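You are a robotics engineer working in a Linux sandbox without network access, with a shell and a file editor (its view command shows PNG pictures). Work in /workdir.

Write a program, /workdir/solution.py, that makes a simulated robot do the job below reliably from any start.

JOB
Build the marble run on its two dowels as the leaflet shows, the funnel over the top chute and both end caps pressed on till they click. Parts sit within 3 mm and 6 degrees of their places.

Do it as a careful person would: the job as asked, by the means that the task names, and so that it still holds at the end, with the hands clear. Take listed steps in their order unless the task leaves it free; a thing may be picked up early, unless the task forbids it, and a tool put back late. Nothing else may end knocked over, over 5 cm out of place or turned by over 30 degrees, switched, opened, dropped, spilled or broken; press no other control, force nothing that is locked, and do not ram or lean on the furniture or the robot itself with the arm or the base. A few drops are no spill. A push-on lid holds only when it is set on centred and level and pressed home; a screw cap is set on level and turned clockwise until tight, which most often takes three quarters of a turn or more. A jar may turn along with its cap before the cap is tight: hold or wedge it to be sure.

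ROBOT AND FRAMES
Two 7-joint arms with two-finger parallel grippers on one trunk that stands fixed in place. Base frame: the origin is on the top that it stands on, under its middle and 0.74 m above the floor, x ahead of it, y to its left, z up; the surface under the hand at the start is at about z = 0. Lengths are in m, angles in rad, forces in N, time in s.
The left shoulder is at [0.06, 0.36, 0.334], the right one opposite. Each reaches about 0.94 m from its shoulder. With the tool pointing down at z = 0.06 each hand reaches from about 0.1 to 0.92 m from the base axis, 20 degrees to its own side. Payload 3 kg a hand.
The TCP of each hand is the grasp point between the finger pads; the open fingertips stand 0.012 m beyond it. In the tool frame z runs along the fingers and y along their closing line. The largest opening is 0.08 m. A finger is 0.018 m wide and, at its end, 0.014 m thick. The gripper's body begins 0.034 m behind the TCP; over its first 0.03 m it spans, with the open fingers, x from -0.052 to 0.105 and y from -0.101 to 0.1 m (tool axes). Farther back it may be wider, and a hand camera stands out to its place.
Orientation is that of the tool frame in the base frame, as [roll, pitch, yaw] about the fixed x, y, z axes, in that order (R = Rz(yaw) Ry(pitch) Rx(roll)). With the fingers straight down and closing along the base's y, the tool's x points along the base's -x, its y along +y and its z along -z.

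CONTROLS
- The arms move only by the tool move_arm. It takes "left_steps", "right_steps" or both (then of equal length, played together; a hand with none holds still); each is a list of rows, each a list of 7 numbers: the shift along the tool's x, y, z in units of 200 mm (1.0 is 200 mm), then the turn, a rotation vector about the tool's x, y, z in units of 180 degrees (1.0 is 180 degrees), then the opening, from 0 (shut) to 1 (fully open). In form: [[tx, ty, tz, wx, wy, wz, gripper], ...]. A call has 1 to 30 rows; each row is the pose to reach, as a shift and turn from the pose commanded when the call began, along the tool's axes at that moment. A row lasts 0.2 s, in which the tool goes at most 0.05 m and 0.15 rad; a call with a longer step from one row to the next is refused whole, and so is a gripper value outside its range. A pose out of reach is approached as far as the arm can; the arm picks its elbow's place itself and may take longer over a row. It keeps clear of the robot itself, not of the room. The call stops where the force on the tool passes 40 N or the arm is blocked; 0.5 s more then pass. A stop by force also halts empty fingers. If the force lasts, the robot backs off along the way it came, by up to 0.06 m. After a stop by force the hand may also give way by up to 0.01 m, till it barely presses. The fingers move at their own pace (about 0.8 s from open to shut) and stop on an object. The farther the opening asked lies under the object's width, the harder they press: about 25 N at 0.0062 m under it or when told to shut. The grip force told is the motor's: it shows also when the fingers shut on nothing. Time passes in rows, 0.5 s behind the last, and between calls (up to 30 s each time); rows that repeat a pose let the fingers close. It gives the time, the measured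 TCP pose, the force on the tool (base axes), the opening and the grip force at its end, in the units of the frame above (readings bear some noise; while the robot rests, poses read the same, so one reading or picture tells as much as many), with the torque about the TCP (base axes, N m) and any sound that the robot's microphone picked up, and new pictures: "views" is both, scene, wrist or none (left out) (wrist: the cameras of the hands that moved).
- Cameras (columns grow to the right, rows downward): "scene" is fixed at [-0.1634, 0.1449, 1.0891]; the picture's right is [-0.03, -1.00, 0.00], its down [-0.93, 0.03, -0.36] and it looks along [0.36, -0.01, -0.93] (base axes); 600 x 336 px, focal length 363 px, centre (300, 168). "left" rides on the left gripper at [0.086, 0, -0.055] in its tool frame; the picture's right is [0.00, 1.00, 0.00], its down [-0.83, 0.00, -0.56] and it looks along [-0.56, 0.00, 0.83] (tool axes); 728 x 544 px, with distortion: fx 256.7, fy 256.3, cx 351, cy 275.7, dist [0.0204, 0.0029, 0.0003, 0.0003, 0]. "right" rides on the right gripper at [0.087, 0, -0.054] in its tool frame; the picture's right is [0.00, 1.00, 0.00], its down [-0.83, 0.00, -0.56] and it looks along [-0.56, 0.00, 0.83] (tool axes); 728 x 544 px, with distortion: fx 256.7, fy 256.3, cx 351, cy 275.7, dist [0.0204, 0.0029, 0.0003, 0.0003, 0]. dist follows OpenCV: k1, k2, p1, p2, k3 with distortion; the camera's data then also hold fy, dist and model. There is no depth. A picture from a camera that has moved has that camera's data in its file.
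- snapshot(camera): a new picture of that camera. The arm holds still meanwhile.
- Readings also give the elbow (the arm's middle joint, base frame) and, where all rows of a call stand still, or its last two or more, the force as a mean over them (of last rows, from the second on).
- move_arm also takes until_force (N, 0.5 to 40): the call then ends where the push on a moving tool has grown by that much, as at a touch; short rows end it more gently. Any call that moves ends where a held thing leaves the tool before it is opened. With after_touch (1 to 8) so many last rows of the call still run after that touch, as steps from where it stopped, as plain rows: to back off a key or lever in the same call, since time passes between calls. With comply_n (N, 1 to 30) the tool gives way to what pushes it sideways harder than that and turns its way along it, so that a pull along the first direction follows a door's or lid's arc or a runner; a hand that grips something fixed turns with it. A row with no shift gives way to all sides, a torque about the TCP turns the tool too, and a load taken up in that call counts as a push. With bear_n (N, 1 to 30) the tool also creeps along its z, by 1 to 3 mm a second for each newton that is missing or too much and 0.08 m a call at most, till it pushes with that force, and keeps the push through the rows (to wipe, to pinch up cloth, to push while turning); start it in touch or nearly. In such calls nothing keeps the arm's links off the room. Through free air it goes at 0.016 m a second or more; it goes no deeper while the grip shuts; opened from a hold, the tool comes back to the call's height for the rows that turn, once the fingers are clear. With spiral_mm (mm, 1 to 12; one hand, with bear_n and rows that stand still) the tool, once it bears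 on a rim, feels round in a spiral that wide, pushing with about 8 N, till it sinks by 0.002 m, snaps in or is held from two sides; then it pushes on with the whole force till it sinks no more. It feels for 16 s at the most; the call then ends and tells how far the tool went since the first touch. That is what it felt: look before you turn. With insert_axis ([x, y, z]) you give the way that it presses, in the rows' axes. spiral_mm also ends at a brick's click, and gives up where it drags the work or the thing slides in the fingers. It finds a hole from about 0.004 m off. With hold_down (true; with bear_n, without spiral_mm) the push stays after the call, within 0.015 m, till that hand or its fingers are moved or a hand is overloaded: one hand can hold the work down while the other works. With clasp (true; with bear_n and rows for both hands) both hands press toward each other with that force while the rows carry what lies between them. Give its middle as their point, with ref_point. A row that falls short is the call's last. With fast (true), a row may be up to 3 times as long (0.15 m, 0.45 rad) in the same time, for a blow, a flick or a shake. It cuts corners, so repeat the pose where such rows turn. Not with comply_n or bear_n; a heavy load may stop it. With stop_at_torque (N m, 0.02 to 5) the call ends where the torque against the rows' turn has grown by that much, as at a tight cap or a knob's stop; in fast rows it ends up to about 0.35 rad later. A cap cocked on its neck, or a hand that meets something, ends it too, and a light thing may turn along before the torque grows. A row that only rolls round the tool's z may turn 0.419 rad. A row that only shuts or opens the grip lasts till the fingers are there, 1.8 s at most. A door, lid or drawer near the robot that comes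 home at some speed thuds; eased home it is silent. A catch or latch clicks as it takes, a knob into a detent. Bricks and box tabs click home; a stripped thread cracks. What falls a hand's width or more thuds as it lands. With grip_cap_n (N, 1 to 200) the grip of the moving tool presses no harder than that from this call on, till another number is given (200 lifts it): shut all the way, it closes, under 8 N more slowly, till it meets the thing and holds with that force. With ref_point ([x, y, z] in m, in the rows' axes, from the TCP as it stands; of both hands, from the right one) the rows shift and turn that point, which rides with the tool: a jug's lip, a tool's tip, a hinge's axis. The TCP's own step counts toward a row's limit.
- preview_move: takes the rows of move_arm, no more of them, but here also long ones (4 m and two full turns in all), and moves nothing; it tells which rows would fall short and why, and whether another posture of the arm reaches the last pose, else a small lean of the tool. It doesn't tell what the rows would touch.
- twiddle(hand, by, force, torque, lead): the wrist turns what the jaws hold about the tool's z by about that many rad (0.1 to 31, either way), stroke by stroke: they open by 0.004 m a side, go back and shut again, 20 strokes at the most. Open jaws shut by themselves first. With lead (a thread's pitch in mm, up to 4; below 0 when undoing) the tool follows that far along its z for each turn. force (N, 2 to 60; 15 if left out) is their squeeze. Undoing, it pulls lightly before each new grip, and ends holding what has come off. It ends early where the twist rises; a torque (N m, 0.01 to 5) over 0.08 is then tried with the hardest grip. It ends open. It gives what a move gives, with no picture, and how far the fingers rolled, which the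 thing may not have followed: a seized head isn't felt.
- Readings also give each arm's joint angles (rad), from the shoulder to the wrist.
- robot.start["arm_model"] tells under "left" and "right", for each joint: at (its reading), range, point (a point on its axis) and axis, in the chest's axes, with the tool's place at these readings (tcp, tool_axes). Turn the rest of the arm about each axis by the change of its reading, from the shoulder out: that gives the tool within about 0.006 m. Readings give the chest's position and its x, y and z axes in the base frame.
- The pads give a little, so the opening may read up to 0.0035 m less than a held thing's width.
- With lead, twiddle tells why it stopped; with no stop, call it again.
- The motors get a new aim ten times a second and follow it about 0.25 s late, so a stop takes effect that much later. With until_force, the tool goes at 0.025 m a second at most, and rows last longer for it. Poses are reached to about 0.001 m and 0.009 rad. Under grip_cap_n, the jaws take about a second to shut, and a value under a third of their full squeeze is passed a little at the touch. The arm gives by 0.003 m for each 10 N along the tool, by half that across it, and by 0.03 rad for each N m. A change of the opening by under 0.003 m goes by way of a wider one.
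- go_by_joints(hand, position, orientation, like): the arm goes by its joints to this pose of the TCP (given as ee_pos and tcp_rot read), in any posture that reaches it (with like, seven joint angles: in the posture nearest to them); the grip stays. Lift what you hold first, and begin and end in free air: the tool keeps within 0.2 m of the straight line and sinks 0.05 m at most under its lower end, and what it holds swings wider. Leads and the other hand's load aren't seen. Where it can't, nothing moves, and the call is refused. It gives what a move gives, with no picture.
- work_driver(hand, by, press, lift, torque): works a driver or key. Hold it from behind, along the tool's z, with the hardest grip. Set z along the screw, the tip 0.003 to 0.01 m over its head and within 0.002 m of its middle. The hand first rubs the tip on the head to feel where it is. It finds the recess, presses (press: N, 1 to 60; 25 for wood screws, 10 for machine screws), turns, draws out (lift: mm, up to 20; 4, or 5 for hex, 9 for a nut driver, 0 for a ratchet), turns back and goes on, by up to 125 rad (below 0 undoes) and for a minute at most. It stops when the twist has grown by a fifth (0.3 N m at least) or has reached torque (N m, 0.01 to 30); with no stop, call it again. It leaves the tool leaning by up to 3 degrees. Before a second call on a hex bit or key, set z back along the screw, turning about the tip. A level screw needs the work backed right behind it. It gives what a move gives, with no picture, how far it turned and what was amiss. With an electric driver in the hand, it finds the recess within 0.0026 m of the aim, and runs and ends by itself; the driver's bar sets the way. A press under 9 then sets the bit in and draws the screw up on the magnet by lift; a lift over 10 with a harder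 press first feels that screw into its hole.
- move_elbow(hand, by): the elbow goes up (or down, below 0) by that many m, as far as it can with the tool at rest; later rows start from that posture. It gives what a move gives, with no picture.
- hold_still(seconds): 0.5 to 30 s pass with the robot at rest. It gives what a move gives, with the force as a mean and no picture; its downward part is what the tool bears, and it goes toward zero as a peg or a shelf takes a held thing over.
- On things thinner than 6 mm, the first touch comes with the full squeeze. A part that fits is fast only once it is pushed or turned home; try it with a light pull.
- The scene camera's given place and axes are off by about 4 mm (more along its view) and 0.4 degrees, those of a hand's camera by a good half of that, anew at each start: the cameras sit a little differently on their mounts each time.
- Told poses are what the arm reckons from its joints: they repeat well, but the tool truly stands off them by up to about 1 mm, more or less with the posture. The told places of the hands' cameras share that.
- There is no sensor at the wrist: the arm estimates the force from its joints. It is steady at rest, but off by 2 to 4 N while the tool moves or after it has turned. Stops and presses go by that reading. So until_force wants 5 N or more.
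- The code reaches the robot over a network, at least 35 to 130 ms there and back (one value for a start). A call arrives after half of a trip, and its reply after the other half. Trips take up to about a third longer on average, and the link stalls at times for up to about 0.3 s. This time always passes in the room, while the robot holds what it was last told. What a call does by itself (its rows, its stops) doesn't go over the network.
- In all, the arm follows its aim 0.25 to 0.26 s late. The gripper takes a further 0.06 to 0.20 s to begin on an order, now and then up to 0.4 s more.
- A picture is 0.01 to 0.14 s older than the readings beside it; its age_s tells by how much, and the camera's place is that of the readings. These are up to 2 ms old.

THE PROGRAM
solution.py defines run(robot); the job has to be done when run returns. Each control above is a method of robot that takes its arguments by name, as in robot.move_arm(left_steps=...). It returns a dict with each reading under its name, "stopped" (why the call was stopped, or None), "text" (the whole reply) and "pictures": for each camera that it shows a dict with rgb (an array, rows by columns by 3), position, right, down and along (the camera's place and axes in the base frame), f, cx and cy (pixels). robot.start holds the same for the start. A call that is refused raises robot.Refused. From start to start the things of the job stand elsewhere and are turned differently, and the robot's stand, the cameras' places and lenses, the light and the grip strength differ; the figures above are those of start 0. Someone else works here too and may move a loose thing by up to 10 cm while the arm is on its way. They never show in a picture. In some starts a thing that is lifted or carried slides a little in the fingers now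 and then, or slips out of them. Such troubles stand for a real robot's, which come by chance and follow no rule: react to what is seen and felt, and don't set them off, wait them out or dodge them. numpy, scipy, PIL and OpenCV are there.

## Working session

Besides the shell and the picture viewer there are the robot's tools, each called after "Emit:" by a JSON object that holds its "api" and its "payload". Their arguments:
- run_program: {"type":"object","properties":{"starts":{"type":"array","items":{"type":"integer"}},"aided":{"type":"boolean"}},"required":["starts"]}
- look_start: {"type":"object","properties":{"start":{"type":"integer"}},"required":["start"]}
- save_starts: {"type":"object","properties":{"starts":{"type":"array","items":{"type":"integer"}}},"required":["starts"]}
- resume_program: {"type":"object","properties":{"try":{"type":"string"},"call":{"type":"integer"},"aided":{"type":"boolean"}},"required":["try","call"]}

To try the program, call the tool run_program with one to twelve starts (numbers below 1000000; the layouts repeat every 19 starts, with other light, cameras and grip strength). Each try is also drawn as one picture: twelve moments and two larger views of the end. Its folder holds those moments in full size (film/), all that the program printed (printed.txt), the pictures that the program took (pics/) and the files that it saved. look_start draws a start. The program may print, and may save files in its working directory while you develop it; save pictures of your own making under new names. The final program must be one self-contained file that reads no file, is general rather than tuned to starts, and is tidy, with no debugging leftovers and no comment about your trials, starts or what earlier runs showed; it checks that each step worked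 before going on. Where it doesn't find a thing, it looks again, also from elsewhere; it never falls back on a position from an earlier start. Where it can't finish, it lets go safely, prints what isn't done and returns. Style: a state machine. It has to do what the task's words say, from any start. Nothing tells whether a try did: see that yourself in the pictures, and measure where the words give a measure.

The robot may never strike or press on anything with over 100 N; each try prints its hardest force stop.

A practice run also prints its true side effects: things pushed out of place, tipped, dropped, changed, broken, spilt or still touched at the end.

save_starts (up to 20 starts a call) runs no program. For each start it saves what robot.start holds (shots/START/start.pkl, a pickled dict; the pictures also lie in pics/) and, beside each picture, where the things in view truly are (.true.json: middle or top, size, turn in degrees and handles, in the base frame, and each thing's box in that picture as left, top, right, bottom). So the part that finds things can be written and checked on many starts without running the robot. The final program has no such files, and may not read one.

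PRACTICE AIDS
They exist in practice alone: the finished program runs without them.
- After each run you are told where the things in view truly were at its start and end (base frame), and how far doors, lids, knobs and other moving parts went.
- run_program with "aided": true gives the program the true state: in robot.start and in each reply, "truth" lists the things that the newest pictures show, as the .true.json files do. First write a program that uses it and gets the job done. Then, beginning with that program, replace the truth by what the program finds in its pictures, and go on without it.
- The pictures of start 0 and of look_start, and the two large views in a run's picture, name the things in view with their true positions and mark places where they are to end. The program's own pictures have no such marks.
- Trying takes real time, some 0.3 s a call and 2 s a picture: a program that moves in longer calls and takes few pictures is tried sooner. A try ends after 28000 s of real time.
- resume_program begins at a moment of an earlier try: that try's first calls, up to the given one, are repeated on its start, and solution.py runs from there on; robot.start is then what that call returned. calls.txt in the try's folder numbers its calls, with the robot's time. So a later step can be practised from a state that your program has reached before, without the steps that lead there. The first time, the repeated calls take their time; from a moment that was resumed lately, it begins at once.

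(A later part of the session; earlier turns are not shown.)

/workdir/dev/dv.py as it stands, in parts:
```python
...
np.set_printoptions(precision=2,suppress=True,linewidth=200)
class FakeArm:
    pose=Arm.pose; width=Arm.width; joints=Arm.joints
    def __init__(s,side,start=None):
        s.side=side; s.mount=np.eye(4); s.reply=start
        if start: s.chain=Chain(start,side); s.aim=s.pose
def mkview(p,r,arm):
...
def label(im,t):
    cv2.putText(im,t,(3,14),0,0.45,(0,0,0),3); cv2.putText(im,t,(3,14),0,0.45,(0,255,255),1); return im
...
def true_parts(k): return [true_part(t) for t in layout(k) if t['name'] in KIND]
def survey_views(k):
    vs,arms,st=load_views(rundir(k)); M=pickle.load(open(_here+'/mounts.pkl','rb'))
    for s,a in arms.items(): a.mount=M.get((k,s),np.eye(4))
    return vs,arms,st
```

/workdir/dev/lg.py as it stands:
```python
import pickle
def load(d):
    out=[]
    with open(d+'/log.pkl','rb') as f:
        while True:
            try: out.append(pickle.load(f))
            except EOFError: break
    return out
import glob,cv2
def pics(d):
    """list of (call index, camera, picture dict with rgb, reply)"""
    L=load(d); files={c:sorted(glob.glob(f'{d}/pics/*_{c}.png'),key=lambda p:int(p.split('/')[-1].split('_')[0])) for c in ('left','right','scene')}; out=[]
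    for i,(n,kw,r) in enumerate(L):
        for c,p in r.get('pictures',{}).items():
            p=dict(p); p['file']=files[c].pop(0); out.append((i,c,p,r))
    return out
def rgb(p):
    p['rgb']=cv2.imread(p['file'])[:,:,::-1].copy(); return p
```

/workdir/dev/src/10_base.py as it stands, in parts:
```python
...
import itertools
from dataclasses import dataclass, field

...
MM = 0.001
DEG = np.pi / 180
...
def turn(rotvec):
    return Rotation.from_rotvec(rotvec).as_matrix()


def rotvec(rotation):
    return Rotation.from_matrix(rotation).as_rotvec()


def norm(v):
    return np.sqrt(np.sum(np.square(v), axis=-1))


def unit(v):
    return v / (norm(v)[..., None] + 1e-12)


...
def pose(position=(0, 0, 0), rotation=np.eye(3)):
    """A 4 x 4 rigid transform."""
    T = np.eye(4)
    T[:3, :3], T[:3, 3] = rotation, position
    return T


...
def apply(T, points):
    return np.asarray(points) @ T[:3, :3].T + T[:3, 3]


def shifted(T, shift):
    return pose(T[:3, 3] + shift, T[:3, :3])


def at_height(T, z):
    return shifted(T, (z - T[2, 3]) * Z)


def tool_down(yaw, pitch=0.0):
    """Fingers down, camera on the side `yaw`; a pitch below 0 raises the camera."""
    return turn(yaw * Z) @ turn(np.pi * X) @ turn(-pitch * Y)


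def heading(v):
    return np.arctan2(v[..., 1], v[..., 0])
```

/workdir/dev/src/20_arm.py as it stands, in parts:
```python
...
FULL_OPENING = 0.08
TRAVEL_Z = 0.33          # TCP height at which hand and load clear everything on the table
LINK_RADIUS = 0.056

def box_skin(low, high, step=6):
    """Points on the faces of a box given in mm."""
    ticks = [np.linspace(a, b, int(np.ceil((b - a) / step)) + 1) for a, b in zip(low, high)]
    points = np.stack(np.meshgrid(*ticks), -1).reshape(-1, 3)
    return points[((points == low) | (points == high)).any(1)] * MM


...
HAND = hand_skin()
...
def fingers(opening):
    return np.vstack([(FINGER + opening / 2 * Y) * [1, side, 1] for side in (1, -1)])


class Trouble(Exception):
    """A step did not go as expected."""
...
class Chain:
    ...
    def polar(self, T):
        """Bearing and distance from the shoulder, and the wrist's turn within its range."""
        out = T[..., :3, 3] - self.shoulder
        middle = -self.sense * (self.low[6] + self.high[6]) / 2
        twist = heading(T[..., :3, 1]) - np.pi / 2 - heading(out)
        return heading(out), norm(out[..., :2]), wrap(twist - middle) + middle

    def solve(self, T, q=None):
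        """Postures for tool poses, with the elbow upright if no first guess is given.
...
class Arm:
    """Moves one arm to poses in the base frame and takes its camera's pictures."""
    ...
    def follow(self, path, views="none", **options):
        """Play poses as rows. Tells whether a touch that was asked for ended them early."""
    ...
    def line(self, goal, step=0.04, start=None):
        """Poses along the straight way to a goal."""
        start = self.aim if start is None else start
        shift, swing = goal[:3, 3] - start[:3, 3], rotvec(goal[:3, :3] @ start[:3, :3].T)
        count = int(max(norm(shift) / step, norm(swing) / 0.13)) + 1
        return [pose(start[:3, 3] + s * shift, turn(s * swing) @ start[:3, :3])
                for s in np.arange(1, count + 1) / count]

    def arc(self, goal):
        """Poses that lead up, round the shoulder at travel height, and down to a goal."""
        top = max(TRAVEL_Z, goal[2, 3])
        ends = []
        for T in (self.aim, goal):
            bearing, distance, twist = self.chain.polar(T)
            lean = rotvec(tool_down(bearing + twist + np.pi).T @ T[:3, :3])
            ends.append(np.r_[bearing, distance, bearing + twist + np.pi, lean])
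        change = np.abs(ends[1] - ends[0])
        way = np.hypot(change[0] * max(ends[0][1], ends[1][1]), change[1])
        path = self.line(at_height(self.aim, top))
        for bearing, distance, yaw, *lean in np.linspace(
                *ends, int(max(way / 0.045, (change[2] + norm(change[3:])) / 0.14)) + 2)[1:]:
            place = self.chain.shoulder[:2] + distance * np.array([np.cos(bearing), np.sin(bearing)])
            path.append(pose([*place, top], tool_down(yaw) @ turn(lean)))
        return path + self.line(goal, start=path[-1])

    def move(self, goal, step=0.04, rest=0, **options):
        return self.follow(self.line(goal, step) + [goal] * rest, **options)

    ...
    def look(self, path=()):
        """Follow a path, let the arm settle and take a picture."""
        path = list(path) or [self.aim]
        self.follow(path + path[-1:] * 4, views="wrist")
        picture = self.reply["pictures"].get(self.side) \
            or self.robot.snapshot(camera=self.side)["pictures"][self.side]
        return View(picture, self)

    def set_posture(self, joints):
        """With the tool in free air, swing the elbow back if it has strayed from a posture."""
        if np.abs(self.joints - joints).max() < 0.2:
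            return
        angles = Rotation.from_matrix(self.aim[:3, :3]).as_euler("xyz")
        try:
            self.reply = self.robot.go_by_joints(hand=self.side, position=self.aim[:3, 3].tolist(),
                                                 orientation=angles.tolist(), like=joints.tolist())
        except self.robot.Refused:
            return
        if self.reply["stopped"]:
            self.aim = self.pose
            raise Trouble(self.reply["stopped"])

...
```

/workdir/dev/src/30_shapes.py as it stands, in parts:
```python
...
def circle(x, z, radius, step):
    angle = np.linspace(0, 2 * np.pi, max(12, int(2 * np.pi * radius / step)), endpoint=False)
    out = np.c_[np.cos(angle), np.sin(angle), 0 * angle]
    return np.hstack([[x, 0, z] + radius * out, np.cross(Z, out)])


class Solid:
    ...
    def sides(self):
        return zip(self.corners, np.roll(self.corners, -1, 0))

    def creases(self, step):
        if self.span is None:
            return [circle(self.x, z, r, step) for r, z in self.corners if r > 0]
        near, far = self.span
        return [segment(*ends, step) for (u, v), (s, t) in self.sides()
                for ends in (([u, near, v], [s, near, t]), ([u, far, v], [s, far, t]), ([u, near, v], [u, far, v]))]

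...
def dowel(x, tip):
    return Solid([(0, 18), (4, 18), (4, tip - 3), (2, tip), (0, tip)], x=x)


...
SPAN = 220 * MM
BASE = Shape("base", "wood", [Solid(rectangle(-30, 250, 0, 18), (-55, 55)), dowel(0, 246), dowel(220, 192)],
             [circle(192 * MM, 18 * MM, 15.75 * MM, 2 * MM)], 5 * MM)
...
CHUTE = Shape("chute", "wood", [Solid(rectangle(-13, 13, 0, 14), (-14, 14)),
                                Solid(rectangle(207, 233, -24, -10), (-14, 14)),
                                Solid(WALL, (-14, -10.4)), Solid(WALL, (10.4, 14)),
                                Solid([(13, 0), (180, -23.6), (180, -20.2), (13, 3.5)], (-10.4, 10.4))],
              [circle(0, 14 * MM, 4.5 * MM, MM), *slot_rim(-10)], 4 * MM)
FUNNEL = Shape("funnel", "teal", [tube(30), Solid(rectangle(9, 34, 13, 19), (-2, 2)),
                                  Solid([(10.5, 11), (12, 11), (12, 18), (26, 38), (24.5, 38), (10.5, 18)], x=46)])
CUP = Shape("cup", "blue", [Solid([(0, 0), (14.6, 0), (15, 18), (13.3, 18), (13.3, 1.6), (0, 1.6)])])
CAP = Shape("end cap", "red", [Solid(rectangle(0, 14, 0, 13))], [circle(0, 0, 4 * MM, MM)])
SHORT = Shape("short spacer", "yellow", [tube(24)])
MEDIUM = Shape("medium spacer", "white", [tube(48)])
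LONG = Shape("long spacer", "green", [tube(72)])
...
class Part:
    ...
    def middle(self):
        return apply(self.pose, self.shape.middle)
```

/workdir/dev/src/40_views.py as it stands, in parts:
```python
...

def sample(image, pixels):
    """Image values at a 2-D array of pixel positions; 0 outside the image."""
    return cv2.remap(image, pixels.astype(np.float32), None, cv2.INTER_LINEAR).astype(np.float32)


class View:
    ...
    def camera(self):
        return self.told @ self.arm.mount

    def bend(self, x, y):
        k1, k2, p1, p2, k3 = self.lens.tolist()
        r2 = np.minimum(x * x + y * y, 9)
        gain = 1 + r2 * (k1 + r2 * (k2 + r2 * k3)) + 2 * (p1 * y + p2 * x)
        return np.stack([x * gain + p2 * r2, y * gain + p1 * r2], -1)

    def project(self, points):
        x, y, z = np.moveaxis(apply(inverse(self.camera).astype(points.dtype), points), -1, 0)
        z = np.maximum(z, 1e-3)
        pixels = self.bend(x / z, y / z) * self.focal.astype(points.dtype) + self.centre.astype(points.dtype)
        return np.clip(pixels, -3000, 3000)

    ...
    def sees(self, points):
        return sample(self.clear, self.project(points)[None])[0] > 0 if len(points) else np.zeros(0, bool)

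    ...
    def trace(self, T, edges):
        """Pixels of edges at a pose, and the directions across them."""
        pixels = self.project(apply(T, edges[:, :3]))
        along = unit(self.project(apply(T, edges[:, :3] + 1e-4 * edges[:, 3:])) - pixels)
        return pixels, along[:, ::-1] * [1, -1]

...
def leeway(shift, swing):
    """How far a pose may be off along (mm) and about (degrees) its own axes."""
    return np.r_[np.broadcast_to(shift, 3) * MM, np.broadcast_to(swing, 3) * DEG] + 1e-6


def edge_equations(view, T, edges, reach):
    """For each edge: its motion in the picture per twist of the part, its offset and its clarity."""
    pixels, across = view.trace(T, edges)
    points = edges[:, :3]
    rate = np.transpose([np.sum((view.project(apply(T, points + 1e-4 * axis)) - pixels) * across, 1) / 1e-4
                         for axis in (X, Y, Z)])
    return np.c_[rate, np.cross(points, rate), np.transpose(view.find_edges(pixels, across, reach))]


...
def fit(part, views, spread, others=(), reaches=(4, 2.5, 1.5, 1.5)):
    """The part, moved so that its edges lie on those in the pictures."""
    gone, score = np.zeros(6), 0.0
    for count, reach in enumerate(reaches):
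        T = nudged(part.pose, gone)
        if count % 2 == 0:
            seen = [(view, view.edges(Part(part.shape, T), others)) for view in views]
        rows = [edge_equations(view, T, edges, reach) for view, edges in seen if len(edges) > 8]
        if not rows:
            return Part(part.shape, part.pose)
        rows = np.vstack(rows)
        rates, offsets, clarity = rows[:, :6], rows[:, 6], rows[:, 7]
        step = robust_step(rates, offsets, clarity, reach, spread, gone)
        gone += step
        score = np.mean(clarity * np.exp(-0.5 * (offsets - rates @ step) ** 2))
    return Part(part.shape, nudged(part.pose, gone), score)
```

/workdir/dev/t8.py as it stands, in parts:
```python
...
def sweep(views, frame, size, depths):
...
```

View /tmp/a.png

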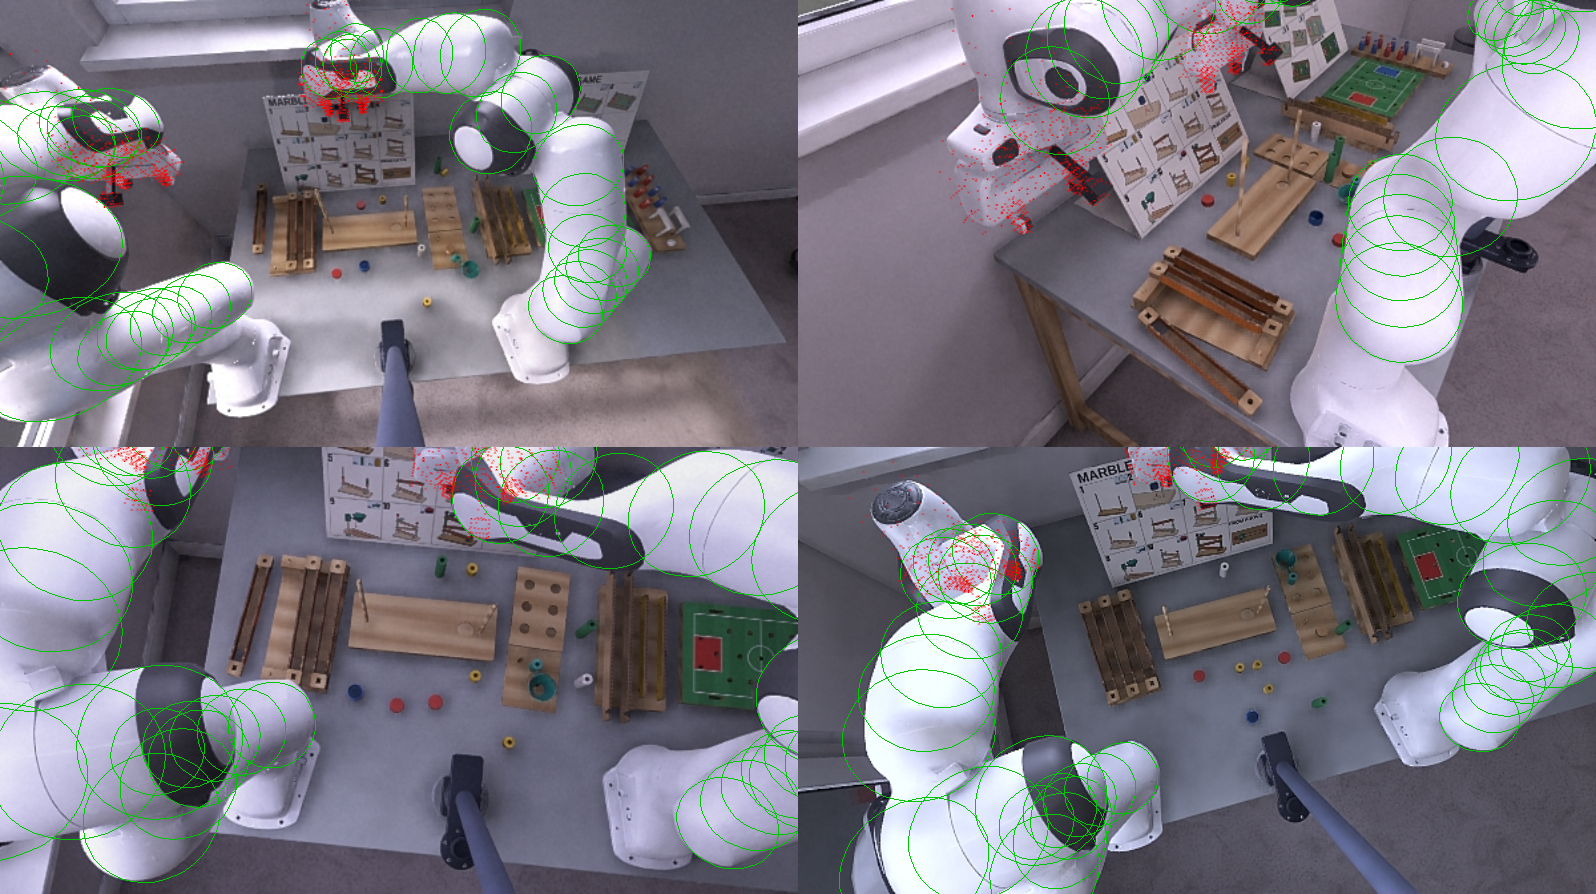

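```bash
cd /workdir/dev; python - <<'E'
s=open('src/40_views.py').read()
s=s.replace('''def sample(''','''# Hue (degrees) and saturation ranges once the picture is balanced on the table's grey.
COLOURS = {"red": (-15, 11, 0.3, 1), "wood": (16, 46, 0.19, 0.56), "yellow": (37, 56, 0.52, 1),
           "green": (108, 149, 0.24, 1), "teal": (153, 188, 0.26, 1), "blue": (205, 234, 0.25, 1),
           "white": (10, 90, 0.03, 0.22)}


def sample(''',1)
s=s.replace('''    def bend(''','''    @cached_property
    def colours(self):
        """For each pixel, one bit for each of the kit's colours."""
        some = self.rgb[::6, ::6][self.clear[::6, ::6] > 0] + 1.0
        grey = np.median(self.rgb[-30:, ::6], (0, 1)) + 1
        for tolerance in (0.2, 0.12, 0.08):
            alike = np.ptp(np.log(some / grey), axis=1) < tolerance
            grey = np.median(some[alike], 0) if alike.mean() > 0.03 else grey
        balanced = cv2.GaussianBlur(self.rgb / grey.astype(np.float32), None, 0.7)
        hue, saturation, value = cv2.split(cv2.cvtColor(balanced, cv2.COLOR_RGB2HSV))
        hue[hue > 300] -= 360
        return sum(((hue > h0) & (hue < h1) & (saturation > s0) & (saturation <= s1) & (value > 0.15))
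                   .astype(np.uint8) << bit for bit, (h0, h1, s0, s1) in enumerate(COLOURS.values()))

    def coloured(self, name):
        return (self.colours >> list(COLOURS).index(name) & 1).astype(np.float32)

    @cached_property
    def grain(self):
        """The doubled direction of edges as vectors, finely and coarsely blurred."""
        root = cv2.GaussianBlur(np.sqrt(self.rgb + np.float32(4)), None, 0.7)
        dx, dy = cv2.Scharr(root, -1, 1, 0) / 32, cv2.Scharr(root, -1, 0, 1) / 32
        xx, xy, yy = (np.einsum("ijk,ijk->ij", a, b) for a, b in ((dx, dx), (dx, dy), (dy, dy)))
        vectors = cv2.merge([xx - yy, 2 * xy]) / (xx + yy + 0.5 ** 2)[..., None]
        return (128 + 127 * np.dstack([cv2.GaussianBlur(vectors, None, s) for s in (1, 3)])).astype(np.uint8)

    def bend(''',1)
s+='''

def best_views(part, views, count=4):
    """The views that show most of a part, from nearest."""
    body = apply(part.pose, part.shape.body[:40])
    merit = [view.sees(body).mean() ** 2 / norm(view.camera[:3, 3] - part.middle) for view in views]
    return [views[i] for i in np.argsort(merit)[::-1][:count] if merit[i] > 0]


def search(part, views, spread, others=(), tries=150):
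    """The part, moved to where colours and edge directions suit it best, by ever finer random trials."""
    random, clues = np.random.default_rng(1), []
    for view in views:
        edges = random.permutation(view.edges(part, others))[:160]
        if len(edges) > 8:
            angle = 2 * heading(view.trace(part.pose, edges)[1])
            clues.append((view, np.vstack([part.shape.body[:50], edges[:, :3]]).astype(np.float32),
                          np.tile(np.c_[np.cos(angle), np.sin(angle)], 2), view.coloured(part.shape.colour)))
    elite = np.zeros((1, 6))
    for scale in (1, 0.5, 0.25, 0.12, 0.06):
        twists = np.vstack([elite, random.choice(elite, tries) + random.normal(0, scale * spread, (tries, 6))])
        R = (part.pose[:3, :3] @ turn(twists[:, 3:])).astype(np.float32)
        t = (apply(part.pose, part.shape.middle + twists[:, :3]) - R @ part.shape.middle).astype(np.float32)
        merit = -0.002 * np.sum((twists / spread) ** 2, 1)
        for view, points, directions, coloured in clues:
            pixels = view.project(points @ R.transpose(0, 2, 1) + t[:, None])
            clear = sample(view.clear, pixels)
            agreement = np.einsum("hnk,nk->hn", sample(view.grain, pixels[:, 50:]) / 128 - 1, directions)
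            merit += np.mean(agreement * clear[:, 50:], 1) / len(clues)
            if part.shape.colour != "wood":
                merit += np.mean((sample(coloured, pixels[:, :50]) - 0.7) * clear[:, :50], 1) / len(clues)
        elite = twists[np.argsort(-merit)[:8]]
    return part.nudged(elite[0])
'''
# twists about the middle
s=s.replace("T = nudged(part.pose, gone)","T = part.nudged(gone).pose").replace("return Part(part.shape, nudged(part.pose, gone), score)","return part.nudged(gone, score)")
s=s.replace("def edge_equations(view, T, edges, reach):","def edge_equations(view, T, edges, reach, pivot=0):").replace("np.cross(points, rate)","np.cross(points - pivot, rate)").replace("edge_equations(view, T, edges, reach) for","edge_equations(view, T, edges, reach, part.shape.middle) for")
open('src/40_views.py','w').write(s)
s=open('src/30_shapes.py').read()
s+='''
    def nudged(self, twist, score=0.0):
        """The part, shifted along its own axes and turned about its middle."""
        R = turn(twist[3:])
        return Part(self.shape, self.pose @ pose(twist[:3] + self.shape.middle - R @ self.shape.middle, R), score)
'''
open('src/30_shapes.py','w').write(s)
E
sed -i 's/^from dataclasses import dataclass, field/from dataclasses import dataclass\nfrom functools import cached_property/' src/10_base.py
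cat > src/60_find.py <<'E'


# ------------------------------------------------------------------ finding the parts

class Sheet:
    """A grid on a stack of parallel planes, onto which pictures are laid."""
    CELL = 2 * MM

    def __init__(self, frame, size):
        self.frame, blocks = frame, (np.array(size) / self.CELL / 8).astype(int)
        self.size = tuple(8 * blocks)
        self.knots = np.dstack(np.meshgrid(*[(8 * np.arange(n) + 3.5) * self.CELL for n in blocks], [0]))

    def lay(self, views, images, depth):
        """Each view's image on one plane, with weights that tell where it shows it well."""
        knots = apply(self.frame, self.knots + depth * Z).astype(np.float32)
        for view, image in zip(views, images):
            facing = unit(view.camera[:3, 3] - knots) @ self.frame[:3, 2]
            pixels = cv2.resize(view.project(knots), self.size)
            weight = cv2.resize(np.clip(4 * (facing - 0.45), 0, 1).astype(np.float32), self.size)
            yield sample(image, pixels), weight * cv2.remap(view.clear, pixels, None, cv2.INTER_NEAREST)

    def vote(self, layers):
        """The weighted mean of laid images, marked down where few views show the place."""
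        total, count = 0, 0.3
        for image, weight in layers:
            total, count = total + image * weight, count + weight
        return total / np.maximum(count, 2)

    def points(self, rows, columns, depths):
        return apply(self.frame, np.c_[columns * self.CELL, rows * self.CELL, depths + 0 * rows])

    def peaks(self, score, depths, least, count, apart=11):
        rows, columns = np.nonzero((score >= cv2.dilate(score, np.ones((apart, apart)))) & (score > least))
        best = np.argsort(-score[rows, columns])[:count]
        return self.points(rows, columns, np.broadcast_to(depths, score.shape)[rows, columns])[best]


TABLE = Sheet(pose([0, -0.5, 0]), (0.75, 1.35))


def ring_kernel(inner, outer):
    ticks = np.arange(-int(outer / Sheet.CELL), int(outer / Sheet.CELL) + 1) * Sheet.CELL
    radius = np.hypot(*np.meshgrid(ticks, ticks))
    return ((radius >= inner) & (radius <= outer)).astype(np.uint8)


def ring_mean(image, inner, outer):
    kernel = ring_kernel(inner, outer)
    return cv2.filter2D(image, -1, kernel / kernel.sum())


def best_depths(depths, rate):
    """For each cell of a sheet, the best rating over its planes and the depth that has it."""
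    best = where = np.float32(-1)
    for depth in depths:
        rating = rate(depth)
        best, where = np.maximum(best, rating), np.where(rating > best, np.float32(depth), where)
    return best, where


def pairs_apart(points, distance):
    return [(a, b) for a, b in itertools.permutations(points, 2) if abs(norm(b - a) - distance) < 6 * MM]


def guess_base(views):
    """Dowels are the only upright lines that look like wood from all sides."""
    wood = [view.coloured("wood") for view in views]
    score = np.mean([TABLE.vote(TABLE.lay(views, wood, z * MM)) for z in range(50, 190, 22)], 0)
    feet = TABLE.peaks(ring_mean(score, 0, 3 * MM) - 0.7 * ring_mean(score, 10 * MM, 20 * MM), 0.0, 0.15, 6)
    return [Part(BASE, pose(a, turn(heading(b - a) * Z))) for a, b in pairs_apart(feet, SPAN)]


def guess_chutes(views):
    """A chute shows as two dark holes in light wood, a known distance apart."""
    images = [cv2.merge([grey, grey * cv2.dilate(view.coloured("wood"), None)])
              for view in views for grey in [view.rgb.mean(2, dtype=np.float32)]]

    def holes(image):
        rim = cv2.erode(image[..., 1], ring_kernel(7 * MM, 9 * MM))
        return np.clip(1 - (image[..., 0] + 1) / (rim + 1), 0, 0.5)

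    score, heights = best_depths(np.arange(10, 80, 4) * MM, lambda z: cv2.blur(
        TABLE.vote((holes(image), weight) for image, weight in TABLE.lay(views, images, z)), (3, 3)))
    guesses, fall = [], np.arctan2(24 * MM, SPAN)
    for a, b in pairs_apart(TABLE.peaks(score, heights, 0.06, 12), SPAN / np.cos(fall)):
        tilt = -np.arcsin(unit(b - a)[2]) - fall
        guesses.append(Part(CHUTE, pose(a, turn(heading(b - a) * Z) @ turn(tilt * Y)) @ pose(-14 * MM * Z)))
    return guesses


def spots_of_colour(shape, views):
    """Places where all views show a part's colour, and less of it round about."""
    height, inner, outer = (24, 20, 34) if shape is FUNNEL else (12, 9, 20)
    score = TABLE.vote(TABLE.lay(views, [view.coloured(shape.colour) for view in views], height * MM))
    score = ring_mean(score, 0, inner * MM) - ring_mean(score, outer * MM, (outer + 12) * MM)
    return TABLE.peaks(score, 0.0, 0.2, 12, 15)


def resting(shape, spot, rotation):
    """A part with its middle over a spot and its lowest point on the table."""
    lowest = (shape.creases[:, :3] @ rotation[2]).min()
    return Part(shape, at_height(pose(spot - rotation @ shape.middle, rotation), -lowest))


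def loose_leeway(part, shift=3):
    """How far a part that rests on something may be off the pose known for it."""
    if not part.shape.round:
        return leeway(shift, (0, 0, 1) if part.shape is BASE else (3, 2, 2) if part.shape is CHUTE else 6)
    if abs(part.pose[2, 2]) > 0.7:
        return leeway((shift, shift, 2), (0.5, 0.5, 0))
    return leeway((2, shift, shift), (6, 3, 0))


def find_upright(shape, views):
    if shape in (BASE, CHUTE):
        return guess_base(views) if shape is BASE else guess_chutes(views)
    if shape is not FUNNEL:
        return [resting(shape, spot, np.eye(3)) for spot in spots_of_colour(shape, views)]
    guesses = [resting(shape, spot - 15 * MM * R[:, 0], R) for spot in spots_of_colour(shape, views)[:2]
               for R in turn(np.arange(8)[:, None] * 45 * DEG * Z) @ turn(10 * DEG * Y)]
    return [search(guess, best_views(guess, views), leeway(5, (5, 7, 18))) for guess in guesses]


def find_lying(shape, views):
    if not shape.round:
        return []
    guesses = [resting(shape, spot, R) for spot in spots_of_colour(shape, views)[:6]
               for R in turn(np.arange(8 if shape in (CUP, CAP) else 4)[:, None] * 45 * DEG * Z) @ turn(90 * DEG * Y)]
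    spread = leeway((2, 4, 0.25 * shape.high[2] / MM), (20, 0, 0))
    return [search(guess, best_views(guess, views), spread) for guess in guesses]


def colour_share(part, views):
    """How much of a part has its colour, in the view that is second worst at it."""
    body = apply(part.pose, part.shape.body[:80])
    shares = [sample(view.coloured(part.shape.colour), view.project(body)[None])[0][view.sees(body)] for view in views]
    return np.median([share.mean() for share in shares if len(share) > 10] or [0])


def rated(part, views, spread, others=()):
    """The fitted part, with a score that counts its colour too."""
    part = fit(part, views, spread, others)
    if part.shape.colour != "wood":
        part.score *= min(1, colour_share(part, views) / (0.4 if part.shape is MEDIUM else 0.75))
    return part


def overlap(a, b):
    gaps = cKDTree(apply(a.pose, a.shape.body)).query(apply(b.pose, b.shape.body))[0]
    return np.mean(gaps < 5 * MM) > 0.15


def find(shape, count, views, known=()):
    """Up to `count` parts of one shape that aren't among those known."""
    candidates = []
    for propose in (find_upright, find_lying):
        candidates += [rated(guess, best_views(guess, views, 6), loose_leeway(guess)) for guess in propose(shape, views)]
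        found = []
        for part in sorted(candidates, key=lambda part: -part.score):
            if part.score > SEEN and not any(overlap(part, other) for other in [*known, *found]):
                found.append(part)
        if len(found) >= count and found[count - 1].score > SURE:
            break
    return found[:count]


SEEN, SURE = 0.2, 0.55
E
cat > t10.py <<'E'
from dv import *
import sys
for k in map(int,sys.argv[1:]):
    vs,arms,st=survey_views(k); tp=true_parts(k); o=f'{k:2d}'; t=time.time()
    for s in (BASE,CHUTE,FUNNEL,CUP,CAP,SHORT,MEDIUM,LONG):
        T=[p for p in tp if p.shape is s]; F=find(s,len(T)+1,vs); o+=f' |{s.name[:3]}'
        for f in F:
            d=min(norm(f.middle-p.middle)+(0 if s.round else .02*norm(f.pose[:2,0]-p.pose[:2,0])) for p in T)/MM
            o+=f' {f.score*100:.0f}'+('x' if d>8 else f'({d:.0f})' if d>2.5 else '')
    print(o,f'{time.time()-t:.0f}s',flush=True)
E
export OMP_NUM_THREADS=1 OPENBLAS_NUM_THREADS=1; (python t10.py 0 1 2 3 4 5 6 7 8 >/tmp/o1 2>&1 &  python t10.py 10 12 13 14 15 16 17 18 >/tmp/o2 2>&1; wait); cat /tmp/o1 /tmp/o2
```

```text
 0 |bas 58 |chu 55 55 50 22x |fun 53 |cup 53 |end 69 68 41x |sho 65 64 58 |med 62 42x |lon 70 47x 46 14s
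 1 |bas 62 |chu 54 54 53 |fun 52 |cup 56 |end 67(3) 64 42x |sho 68 64 51 26x |med 67 39x |lon 64 55 44x 15s
 2 |bas 57 |chu 52 51 48(3) 21x |fun 52 |cup 59 |end 70 66 44x |sho 62 61 55 22x |med 62 39x |lon 69 65 43x 15s
 3 |bas 66 |chu |fun 60 |cup 63 42x |end 71 70 38x |sho 73 67 50 |med 73 35x |lon 76 67 48x 15s
 4 |bas 56 |chu 57 56 52 25x |fun 52 |cup 58 |end 72 70 48x |sho 65 64 63 25x |med 66 38x |lon 77 69 42x 15s
 5 |bas 64 29x |chu 60 59 57 23x |fun 56 |cup 66 |end 75 74 |sho 64 60 50 25x |med 65 50x |lon 74 72 12s
 6 |bas 62 |chu 59 58 57 22x |fun 57 |cup 62 |end 77(3) 72 42x |sho 68 62 62 22x |med 63(3) 38x |lon 74 71 41x 12s
 7 |bas 59 |chu 60 60 55 23x |fun 55 |cup 57 |end 75 73 38x |sho 69 68 62 20x |med 63 37x |lon 74 71 43x 14s
 8 |bas 59 30x |chu 55 54 52 |fun 51 |cup 58 |end 71 62 42x |sho 71 66 66 |med 62 40x |lon 75 74 45x 13s
10 |bas 61 |chu 60 56 55 26x |fun 56 |cup 56 |end 73 71(3) 41x |sho 67 67 67 22x |med 73 40x |lon 80 69 45x 13s
12 |bas 56 |chu 55 54 53 |fun 52 |cup 55 |end 66 63 43x |sho 64 63 59 21x |med 60 37x |lon 75 65 46x 15s
13 |bas 56 |chu 56 56 55 22x |fun 56 |cup 61(3) |end 76 68 45x |sho 67 64 62 |med 54(3) 37x |lon 71 58 43x 14s
14 |bas 60 27x |chu 60 59 57 27x |fun 52 |cup 63 |end 72 67 |sho 64 64 61 20x |med 59 49x |lon 72 70 14s
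15 |bas 60 |chu 60 58 54 21x |fun 56 |cup 62 |end 72 71 50x |sho 74 69 64 24x |med 75 40x |lon 77 65 45x 14s
16 |bas 61 |chu 61 57 56 21x |fun 59 |cup 64 48x |end 79 74 39x |sho 71 66 65 |med 68 43x |lon 83 82 46x 15s
17 |bas 64 |chu 59 58 57 21x |fun 58 |cup 61 |end 78 76 48x |sho 74 71 66 22x |med 71 39x |lon 85 82 47x 12s
18 |bas 57 |chu 51 51 50 26x |fun 54(3) |cup 61 |end 74(3) 72(3) 45x |sho 67 66 64 20x |med 61 39x |lon 71 65 41x 13s
```

```bash
cd /workdir/dev; python - <<'E'
s=open('src/20_arm.py').read()
a=s.index("    def arc("); b=s.index("    def move(")
s=s[:a]+'''    def sweep(self, stops):
        """Poses along straight legs on which the wrist stays within its range."""
        states = []
        for T in [self.aim, *stops]:
            bearing, _, twist = self.chain.polar(T)
            states.append(np.r_[T[:3, 3], twist, rotvec(tool_down(bearing + twist + np.pi).T @ T[:3, :3])])
        path = [self.aim]
        for a, b in zip(states, states[1:]):
            for *place, twist, x, y, z in np.linspace(a, b, int(max(norm((b - a)[:3]) / 0.04,
                                                                    norm((b - a)[3:]) / 0.13)) + 2)[1:]:
                step = self.upright(place, twist) @ pose(rotation=turn([x, y, z]))
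                path += self.line(step, 0.045, path[-1]) if np.abs(step - path[-1]).max() > 1e-6 else []
        return path[1:]

    def upright(self, place, twist):
        return pose(place, tool_down(heading(place - self.chain.shoulder) + twist + np.pi))

    def in_aisle(self, T):
        return self.upright(np.array([np.clip(T[0, 3], *AISLE), T[1, 3], TRAVEL_Z]), self.chain.polar(T)[2])

    def way_to_park(self):
        """Stops that lead from in front of the shoulder round its outer side."""
        return [at_height(self.upright(self.chain.shoulder + turn(-self.chain.sense * bearing * DEG * Z) @ X * out, 0),
                          TRAVEL_Z) for bearing, out in ((0, 0.37), (35, 0.37), (70, 0.37), (105, 0.38), (140, 0.47))]

    def way_to(self, goal):
        """Poses that lead up, along the aisle and down to a goal."""
        out = self.way_to_park()[::-1] if self.parked else [at_height(self.aim, TRAVEL_Z), self.in_aisle(self.aim)]
        self.parked = False
        return self.sweep([*out, self.in_aisle(goal), at_height(goal, max(TRAVEL_Z, goal[2, 3])), goal])

'''+s[b:]
a=s.index("    def set_posture(")
s=s[:a]+'''    def straighten(self):
        """With the empty tool in free air, swing the elbow back upright if it has strayed."""
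        joints = self.chain.solve(self.aim[None])[0][0]
        if np.abs(self.joints - joints).max() < 0.25:
            return
        angles = Rotation.from_matrix(self.aim[:3, :3]).as_euler("xyz")
        try:
            self.reply = self.robot.go_by_joints(hand=self.side, position=self.aim[:3, 3].tolist(),
                                                 orientation=angles.tolist(), like=joints.tolist())
        except self.robot.Refused:
            return
        if self.reply["stopped"]:
            self.aim = self.pose
            raise Trouble(self.reply["stopped"])

    def park(self):
        """Swing out behind the shoulder, clear of the other arm's work."""
        if not self.parked:
            self.follow(self.sweep([at_height(self.aim, TRAVEL_Z), self.in_aisle(self.aim), *self.way_to_park()]))
            self.parked = True
            self.straighten()
'''
s=s.replace("TRAVEL_Z = 0.33          # TCP height at which hand and load clear everything on the table\n","TRAVEL_Z = 0.34          # TCP height at which hand and load clear everything on the table\nAISLE = (0.36, 0.46)     # range of x in which a hand at that height may turn freely\n")
open('src/20_arm.py','w').write(s)
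E
cat > src/70_room.py <<'E'


# ------------------------------------------------------------------ what is in the way

SLOPE = Sheet(pose([0.4, -0.5, 0], turn(-60 * DEG * Y)), (0.31, 1.35))      # leaflets lean like this


def agreement(sheet, views, greys, depth):
    """How well the pictures' patterns match on one plane: near 1 where a surface lies in it."""
    total = squares = count = 0
    for image, weight in sheet.lay(views, greys, depth):
        image -= cv2.blur(image, (5, 5))
        image *= weight / np.sqrt(cv2.blur(image * image, (7, 7)) + 0.15 ** 2)
        total, squares, count = total + image, squares + image * image, count + weight
    return cv2.blur((total * total - squares) / np.maximum(count * (count - 1), 9), (5, 5))


def map_clutter(views):
    """Points on the low things on the table, and points on the leaflets."""
    greys = [cv2.GaussianBlur(np.sqrt(view.rgb.mean(2, dtype=np.float32)), None, 0.7) for view in views]
    score, heights = best_depths(np.arange(0, 90, 3) * MM, lambda z: agreement(TABLE, views, greys, z))
    rows, columns = np.nonzero(score > 0.35)
    points, outdone = TABLE.points(rows, columns, heights[rows, columns]), 0
    for view in views:      # a match is a ghost if its pixels match better elsewhere
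        u, v = np.clip(view.project(points), 0, np.array(view.clear.shape[::-1]) - 1).astype(int).T
        best = np.zeros(view.clear.shape, np.float32)
        np.maximum.at(best, (v, u), score[rows, columns])
        outdone += view.clear[v, u] * ((0.8 * cv2.dilate(best, None)[v, u] > score[rows, columns]) - 0.5)
    points = points[(outdone < 0) & (points[:, 2] > 7 * MM)]
    points = points[cKDTree(points).query_ball_point(points, 7 * MM, return_length=True) > 6]

    score, depths = best_depths(np.arange(0, -170, -3) * MM, lambda d: agreement(SLOPE, views, greys, d))
    matched = score > 0.35
    matched[:8] = False
    strips, _ = ndimage.label(ndimage.binary_closing(np.pad(matched.sum(0) > 12, 30), np.ones(40))[30:-30])
    leaflets = [np.zeros((0, 3))]
    for strip, in ndimage.find_objects(strips):
        if strip.stop - strip.start > 30:
            rows, columns = np.mgrid[strip, :SLOPE.size[0]].reshape(2, -1)
            leaflets.append(SLOPE.points(rows, columns, np.median(depths[strip][matched[strip]]) + 2 * MM))
    return points, np.vstack(leaflets)


def ball(radius, count=500):
    """Points spread evenly over a sphere."""
    z, angle = np.linspace(-1, 1, count), 2.4 * np.arange(count)
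    return radius * np.c_[np.sqrt(1 - z * z) * np.cos(angle), np.sqrt(1 - z * z) * np.sin(angle), z]


def robot_points(arm, other):
    """Points on what one hand must keep clear of: the mast, both arms' feet and the parked arm."""
    parked = other.chain.links(other.chain.solve(other.way_to_park()[-1][None])[0])[0]
    points = [box_skin((-90, -34, 0), (78, 34, 115), 2), box_skin((-250, -30, 900), (15, 30, 900), 2),
              *(middle + ball(LINK_RADIUS) for middle in parked)]
    for shoulder in (arm.chain.shoulder, other.chain.shoulder):
        points += [shoulder * [1, 1, 0] + circle(0, z, radius, MM)[:, :3] for z, radius in ((0.15, 0.082), (0.4, 0.065))]
    return np.vstack(points)


class Relief:
    """Everything in the way as a height map, so that a pose that is clear can be reached from above."""
    CELL, CORNER, SHAPE = 2 * MM, np.array([-0.1, -0.6]), (450, 800)
    MARGINS = np.array([0, 2, 4, 6, 10, 14, 20, 28]) * MM

    def __init__(self, points, base):
        heights = np.zeros(self.SHAPE, np.float32)
        np.maximum.at(heights, self.cells(points), points[:, 2])
        back, left = self.cells(base.middle + [0.315, 0.8, 0])      # the window sill and the side wall
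        heights[back:] = heights[:, left:] = 2
        self.grown = np.dstack([cv2.dilate(heights, ring_kernel(0, m + MM)) for m in self.MARGINS])

    def cells(self, points):
        cells = np.clip(np.rint((points[..., :2] - self.CORNER) / self.CELL), 0, np.array(self.SHAPE) - 1)
        return tuple(np.moveaxis(cells.astype(int), -1, 0))

    def clearance(self, points, floor=-1):
        """The widest margin that points keep from everything higher than `floor`; below 0 if they touch."""
        heights = self.grown[self.cells(points)]
        clear = ((points[:, 2:] > heights + self.MARGINS) | (heights <= floor)).all(0)
        return self.MARGINS[clear].max(initial=-2 * MM)
E
cat > src/80_plan.py <<'E'


# ------------------------------------------------------------------ planning a step

@dataclass
class Step:
    """One part of the leaflet and its place on the base, in mm from the foot of the tall dowel."""
    shape: Shape
    x: float
    seat: float             # the part's height when it is home
    entries: tuple          # its heights where a hole meets a dowel's tip, or it meets the recess
    yaw: float = 0

    def at(self, height):
        return pose(np.array([self.x, 0, height]) * MM, turn(self.yaw * DEG * Z))

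    @property
    def release(self):
        """The palm can't pass a dowel's tip, so a spacer slides the rest of the way."""
        return self.entries[0] - 22 if self.shape in SPACERS else self.seat


SPACERS = (SHORT, MEDIUM, LONG)
LEAFLET = [Step(CUP, 192, 15, (18,)),
           Step(MEDIUM, 0, 18, (246,)), Step(SHORT, 220, 18, (192,)), Step(CHUTE, 0, 66, (246, 216)),
           Step(SHORT, 0, 80, (246,)), Step(LONG, 220, 56, (192,)), Step(CHUTE, 220, 128, (270, 192), 180),
           Step(LONG, 0, 118, (246,)), Step(SHORT, 220, 142, (192,)), Step(CHUTE, 0, 190, (246, 216)),
           Step(FUNNEL, 0, 204, (246,)),
           Step(CAP, 0, 236, (246,)), Step(CAP, 220, 182, (192,))]


@dataclass
class Plan:
    cost: float
    arm: Arm
    part: Part
    pick: np.ndarray        # the tool's pose for taking the part
    spin: np.ndarray        # how the part is turned about its own axis when it goes on


def spins(step):
    return [pose(rotation=turn(angle * DEG * Z)) for angle in range(0, 360, step)]


def grip_width(shape):
    return {CUP: 30, CAP: 28, CHUTE: 28}.get(shape, 20) * MM


def grip_opening(shape):
    return grip_width(shape) + (5.5 if shape is CHUTE else 10) * MM


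@cache
def grasps(shape):
    """Ways to hold a part: the tool's pose in the part's frame, and a cost."""
    def hold(x, z, yaw, pitch, cost):
        return pose(np.array([x, 0, z]) * MM, tool_down(yaw * DEG, pitch * DEG)), cost

    if shape is CHUTE:      # best with the camera raised over one end, so that it sees that hole
        ways = [hold(x, 17 - 0.141 * x, yaw, pitch, cost) for out, pitch, cost in (
            (100, -20, 0), (100, -25, 0.2), (92, -25, 0.4), (92, -30, 0.6), (80, -30, 1), (110, -25, 0.6),
            (103, -15, 1), (115, -10, 2.5), (130, 0, 3), (150, 0, 3.5)) for x, yaw in ((out, 180), (220 - out, 0))]
    elif shape is FUNNEL:   # best with the bowl in front of the camera
        ways = [hold(0, 23, yaw, pitch, abs(pitch + 10) / 40 + abs(yaw) / 90)
                for yaw in range(-180, 180, 15) for pitch in (-35, -25, -10, 0, 15, 30)]
    else:
        z = {CUP: 20, CAP: 13, SHORT: 17}.get(shape, shape.high[2] / MM - 9)
        ways = [hold(0, z, 0, pitch, abs(pitch) / 30)
                for pitch in (-90, -75, -60, -45, -35, -27, -20, -10, 0, 10, 20, 30, 45, 60, 75, 90)]
    skin = cKDTree(np.vstack([shape.creases[:, :3], shape.body]))
    return [(G, cost) for G, cost in ways if skin.query(apply(G, HAND))[0].min() > 6 * MM
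            and skin.query(apply(G, fingers(grip_opening(shape))))[0].min() > 2.5 * MM]


def squeeze_cost(clearance, least):
    return np.inf if clearance < least - 1e-6 else 6 * np.exp((least - clearance) / (4 * MM))


def pose_costs(arm, poses, opening, relief, finger_margin):
    """What speaks against each of some tool poses: tight places and awkward postures."""
    costs, tips = np.zeros(len(poses)), fingers(opening)
    for i, T in enumerate(poses):
        costs[i] = 0.6 * squeeze_cost(relief.clearance(apply(T, tips), floor=0), finger_margin)
        if costs[i] < np.inf:
            costs[i] += squeeze_cost(relief.clearance(apply(T, HAND)), 4 * MM)
    clear = np.flatnonzero(costs < np.inf)
    for raised in (False, True) if len(clear) else ():
        q, reached = arm.chain.solve(np.array([at_height(T, TRAVEL_Z) if raised else T for T in poses[clear]]))
        room = np.minimum(q - arm.chain.low, arm.chain.high - q).min(1)
        costs[clear] += np.where(reached, 2 * np.exp(-room / 0.12) + np.abs(q[:, 2]) + 0.1 * q[:, 4] ** 2
                                 + 0.02 * np.abs(q[:, 6]) + np.maximum(1.2 - q[:, 3], 0), np.inf)
        for i, links in zip(clear[reached], arm.chain.links(q)[reached, -7:]):
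            costs[i] += 0.5 * squeeze_cost(relief.clearance((links[:, None] + LINK_SKIN).reshape(-1, 3)), 10 * MM)
    return costs


LINK_SKIN = ball(LINK_RADIUS - 5 * MM, 130)[:75]


def lifted_off(T, part):
    """A grasp, raised as far as the fingertips need to stay off what the part rests on."""
    floor = max(apply(part.pose, part.shape.creases[:, :3])[:, 2].min(), 0)
    return shifted(T, max(floor + 1.5 * MM - apply(T, fingers(grip_opening(part.shape)))[:, 2].min(), 0) * Z)


def best_plan(arm, part, step, base, relief):
    """The cheapest way for one arm to bring a part to its place, or None."""
    shape, best = part.shape, None
    turns = spins(15) if shape.round else [np.eye(4)]
    looks_same = [part] + [part.nudged(np.r_[0, 0, 0, np.pi * Y])] * (shape in SPACERS)
    alike = [Part(shape, same.pose @ spin) for same in looks_same for spin in turns]
    for grasp, cost in sorted(grasps(shape), key=lambda way: way[1]):
        options = [(one, lifted_off(T, one)) for one in alike for T in [one.pose @ grasp]
                   if T[2, 2] < -0.45 and abs(T[2, 1]) < 0.4]
        if not options or best and cost > best.cost:
            continue
        picks = np.array([T for _, T in options])
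        pick_costs = pose_costs(arm, picks, grip_opening(shape), relief, 0) + 4 * np.abs(picks[:, 2, 1])
        if cost + pick_costs.min() < (best.cost if best else np.inf):
            places = base.pose @ step.at(step.release) @ np.array(turns) @ grasp
            place_costs = pose_costs(arm, places, grip_opening(shape), relief, -2 * MM)
            cost += pick_costs.min() + place_costs.min()
            if cost < (best.cost if best else np.inf):
                best = Plan(cost, arm, *options[pick_costs.argmin()], turns[place_costs.argmin()])
    return best
E
sed -i 's/^from functools import cached_property/from functools import cache, cached_property/' src/10_base.py
sed -i 's/matched\[:8\] = False/matched[:, :8] = False/; s/matched.sum(0) > 12/matched.sum(1) > 12/' src/70_room.py
python - <<'E'
s=open('/workdir/dev/dv.py').read()
s=s.replace("""class FakeArm:
    pose=Arm.pose; width=Arm.width; joints=Arm.joints
""","class FakeArm(Arm):\n").replace("s.reply=start\n","s.reply=start; s.parked=False\n")
open('/workdir/dev/dv.py','w').write(s)
E
cat > exp_survey.py <<'E'

LOOKOUTS = {"right": [(0.48, 0.06, 190, -15), (0.29, 0.10, 200, -25), (0.22, -0.05, 180, -20), (0.44, -0.06, 290, -10),
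                      (0.31, -0.18, 250, -25), (0.44, -0.18, 170, -25), (0.50, -0.38, 180, -12), (0.37, -0.38, 150, -25)],
            "left": [(0.30, 0.66, 200, -25), (0.46, 0.63, 180, -20), (0.36, 0.50, 180, -28), (0.49, 0.40, 170, -15),
                     (0.47, 0.20, 120, -10), (0.37, 0.28, 70, -5), (0.29, 0.16, 180, -25)]}
def run(robot):
    np.set_printoptions(precision=2)
    arms={s:Arm(robot,s) for s in ('left','right')}
    for a in arms.values(): a.move(shifted(a.aim,min(0.5-a.aim[0,3],0)*X))
    for s,o in (('right','left'),('left','right')):
        arms[o].park(); a=arms[s]
        print('park',arms[o].joints,arms[o].chain.solve(arms[o].aim[None]),(arms[o].pose-arms[o].aim)[:3,3]*1000)
        for n,(x,y,yaw,pitch) in enumerate(LOOKOUTS[s]):
            T=pose([x,y,TRAVEL_Z],tool_down(yaw*DEG,pitch*DEG))
            a.look(a.sweep([T]) if n else a.way_to(T))
            print(s,a.joints,'canon',a.chain.solve(T[None]),(a.pose-T)[:3,3]*1000)
E
cat src/*.py exp_survey.py rec.py > ../solution.py; python -c "
from dv import *
exec(open('exp_survey.py').read())
st=pickle.load(open('../shots/11/start.pkl','rb'))
for s in LOOKOUTS:
    a=FakeArm(s,st); T=np.array([pose([x,y,TRAVEL_Z],tool_down(yaw*DEG,p*DEG)) for x,y,yaw,p in LOOKOUTS[s]]+a.way_to_park()); q,ok=a.chain.solve(T); print(np.c_[q,ok,[apply(t,HAND)[:,0].max() for t in T]]); print(a.chain.low,a.chain.high,len(a.way_to(T[0])))
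"
```

```text
[[ 0.74  0.27  0.    1.66  0.14  1.44  0.53  1.    0.6 ]
 [ 1.01  0.1  -0.    1.89  0.26  1.51  0.59  1.    0.45]
 [ 0.96 -0.5  -0.01  2.53  0.29  1.33  0.85  1.    0.36]
 [ 0.72 -0.16 -0.    2.22 -0.18  1.15 -1.12  1.    0.54]
 [ 0.74 -0.5   0.01  2.52 -0.19  1.52 -0.43  1.    0.43]
 [ 0.35 -0.16 -0.    2.19  0.21  1.49  0.46  1.    0.6 ]
 [-0.04 -0.2   0.    2.24 -0.01  1.31 -0.04  1.    0.6 ]
 [-0.16 -0.48 -0.01  2.49  0.15  1.54  0.33  1.    0.52]
 [ 0.   -0.56 -0.    2.6  -0.    1.11  0.    1.    0.48]
 [-0.61 -0.56 -0.    2.6  -0.    1.11  0.    1.    0.44]
 [-1.22 -0.56 -0.    2.6  -0.    1.11  0.    1.    0.29]
 [-1.83 -0.53 -0.    2.57 -0.    1.1   0.    1.    0.07]
 [-2.44 -0.24 -0.    2.31 -0.    1.07  0.    1.   -0.21]]
[-2.86 -1.73 -2.86  0.1  -2.86 -0.58 -3.65] [2.86 1.73 2.86 3.04 2.86 3.12 2.08] 10
[[-0.8  -0.26  0.    2.29 -0.18  1.5  -0.4   1.    0.46]
 [-0.53 -0.02  0.    2.03 -0.17  1.43 -0.47  1.    0.6 ]
 [-0.34 -0.37  0.01  2.4  -0.16  1.58 -0.3   1.    0.54]
 [-0.07 -0.2   0.    2.23 -0.06  1.36 -0.22  1.    0.61]
 [ 0.41 -0.25  0.    2.3  -0.11  1.23 -0.59  1.    0.58]
 [ 0.29 -0.75  0.    2.72 -0.09  1.16 -1.59  1.    0.47]
 [ 0.58 -0.53 -0.01  2.54  0.22  1.51  0.51  1.    0.45]
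 [ 0.   -0.56  0.    2.6  -0.    1.11 -0.    1.    0.48]
 [-0.61 -0.56  0.    2.6  -0.    1.11 -0.    1.    0.44]
 [-1.22 -0.56  0.    2.6  -0.    1.11 -0.    1.    0.29]
 [-1.83 -0.53  0.    2.57 -0.    1.1  -0.    1.    0.07]
 [-2.44 -0.24  0.    2.31 -0.    1.07 -0.    1.   -0.21]]
[-2.86 -1.73 -2.86  0.1  -2.86 -0.58 -3.65] [2.86 1.73 2.86 3.04 2.86 3.12 2.08] 22
```

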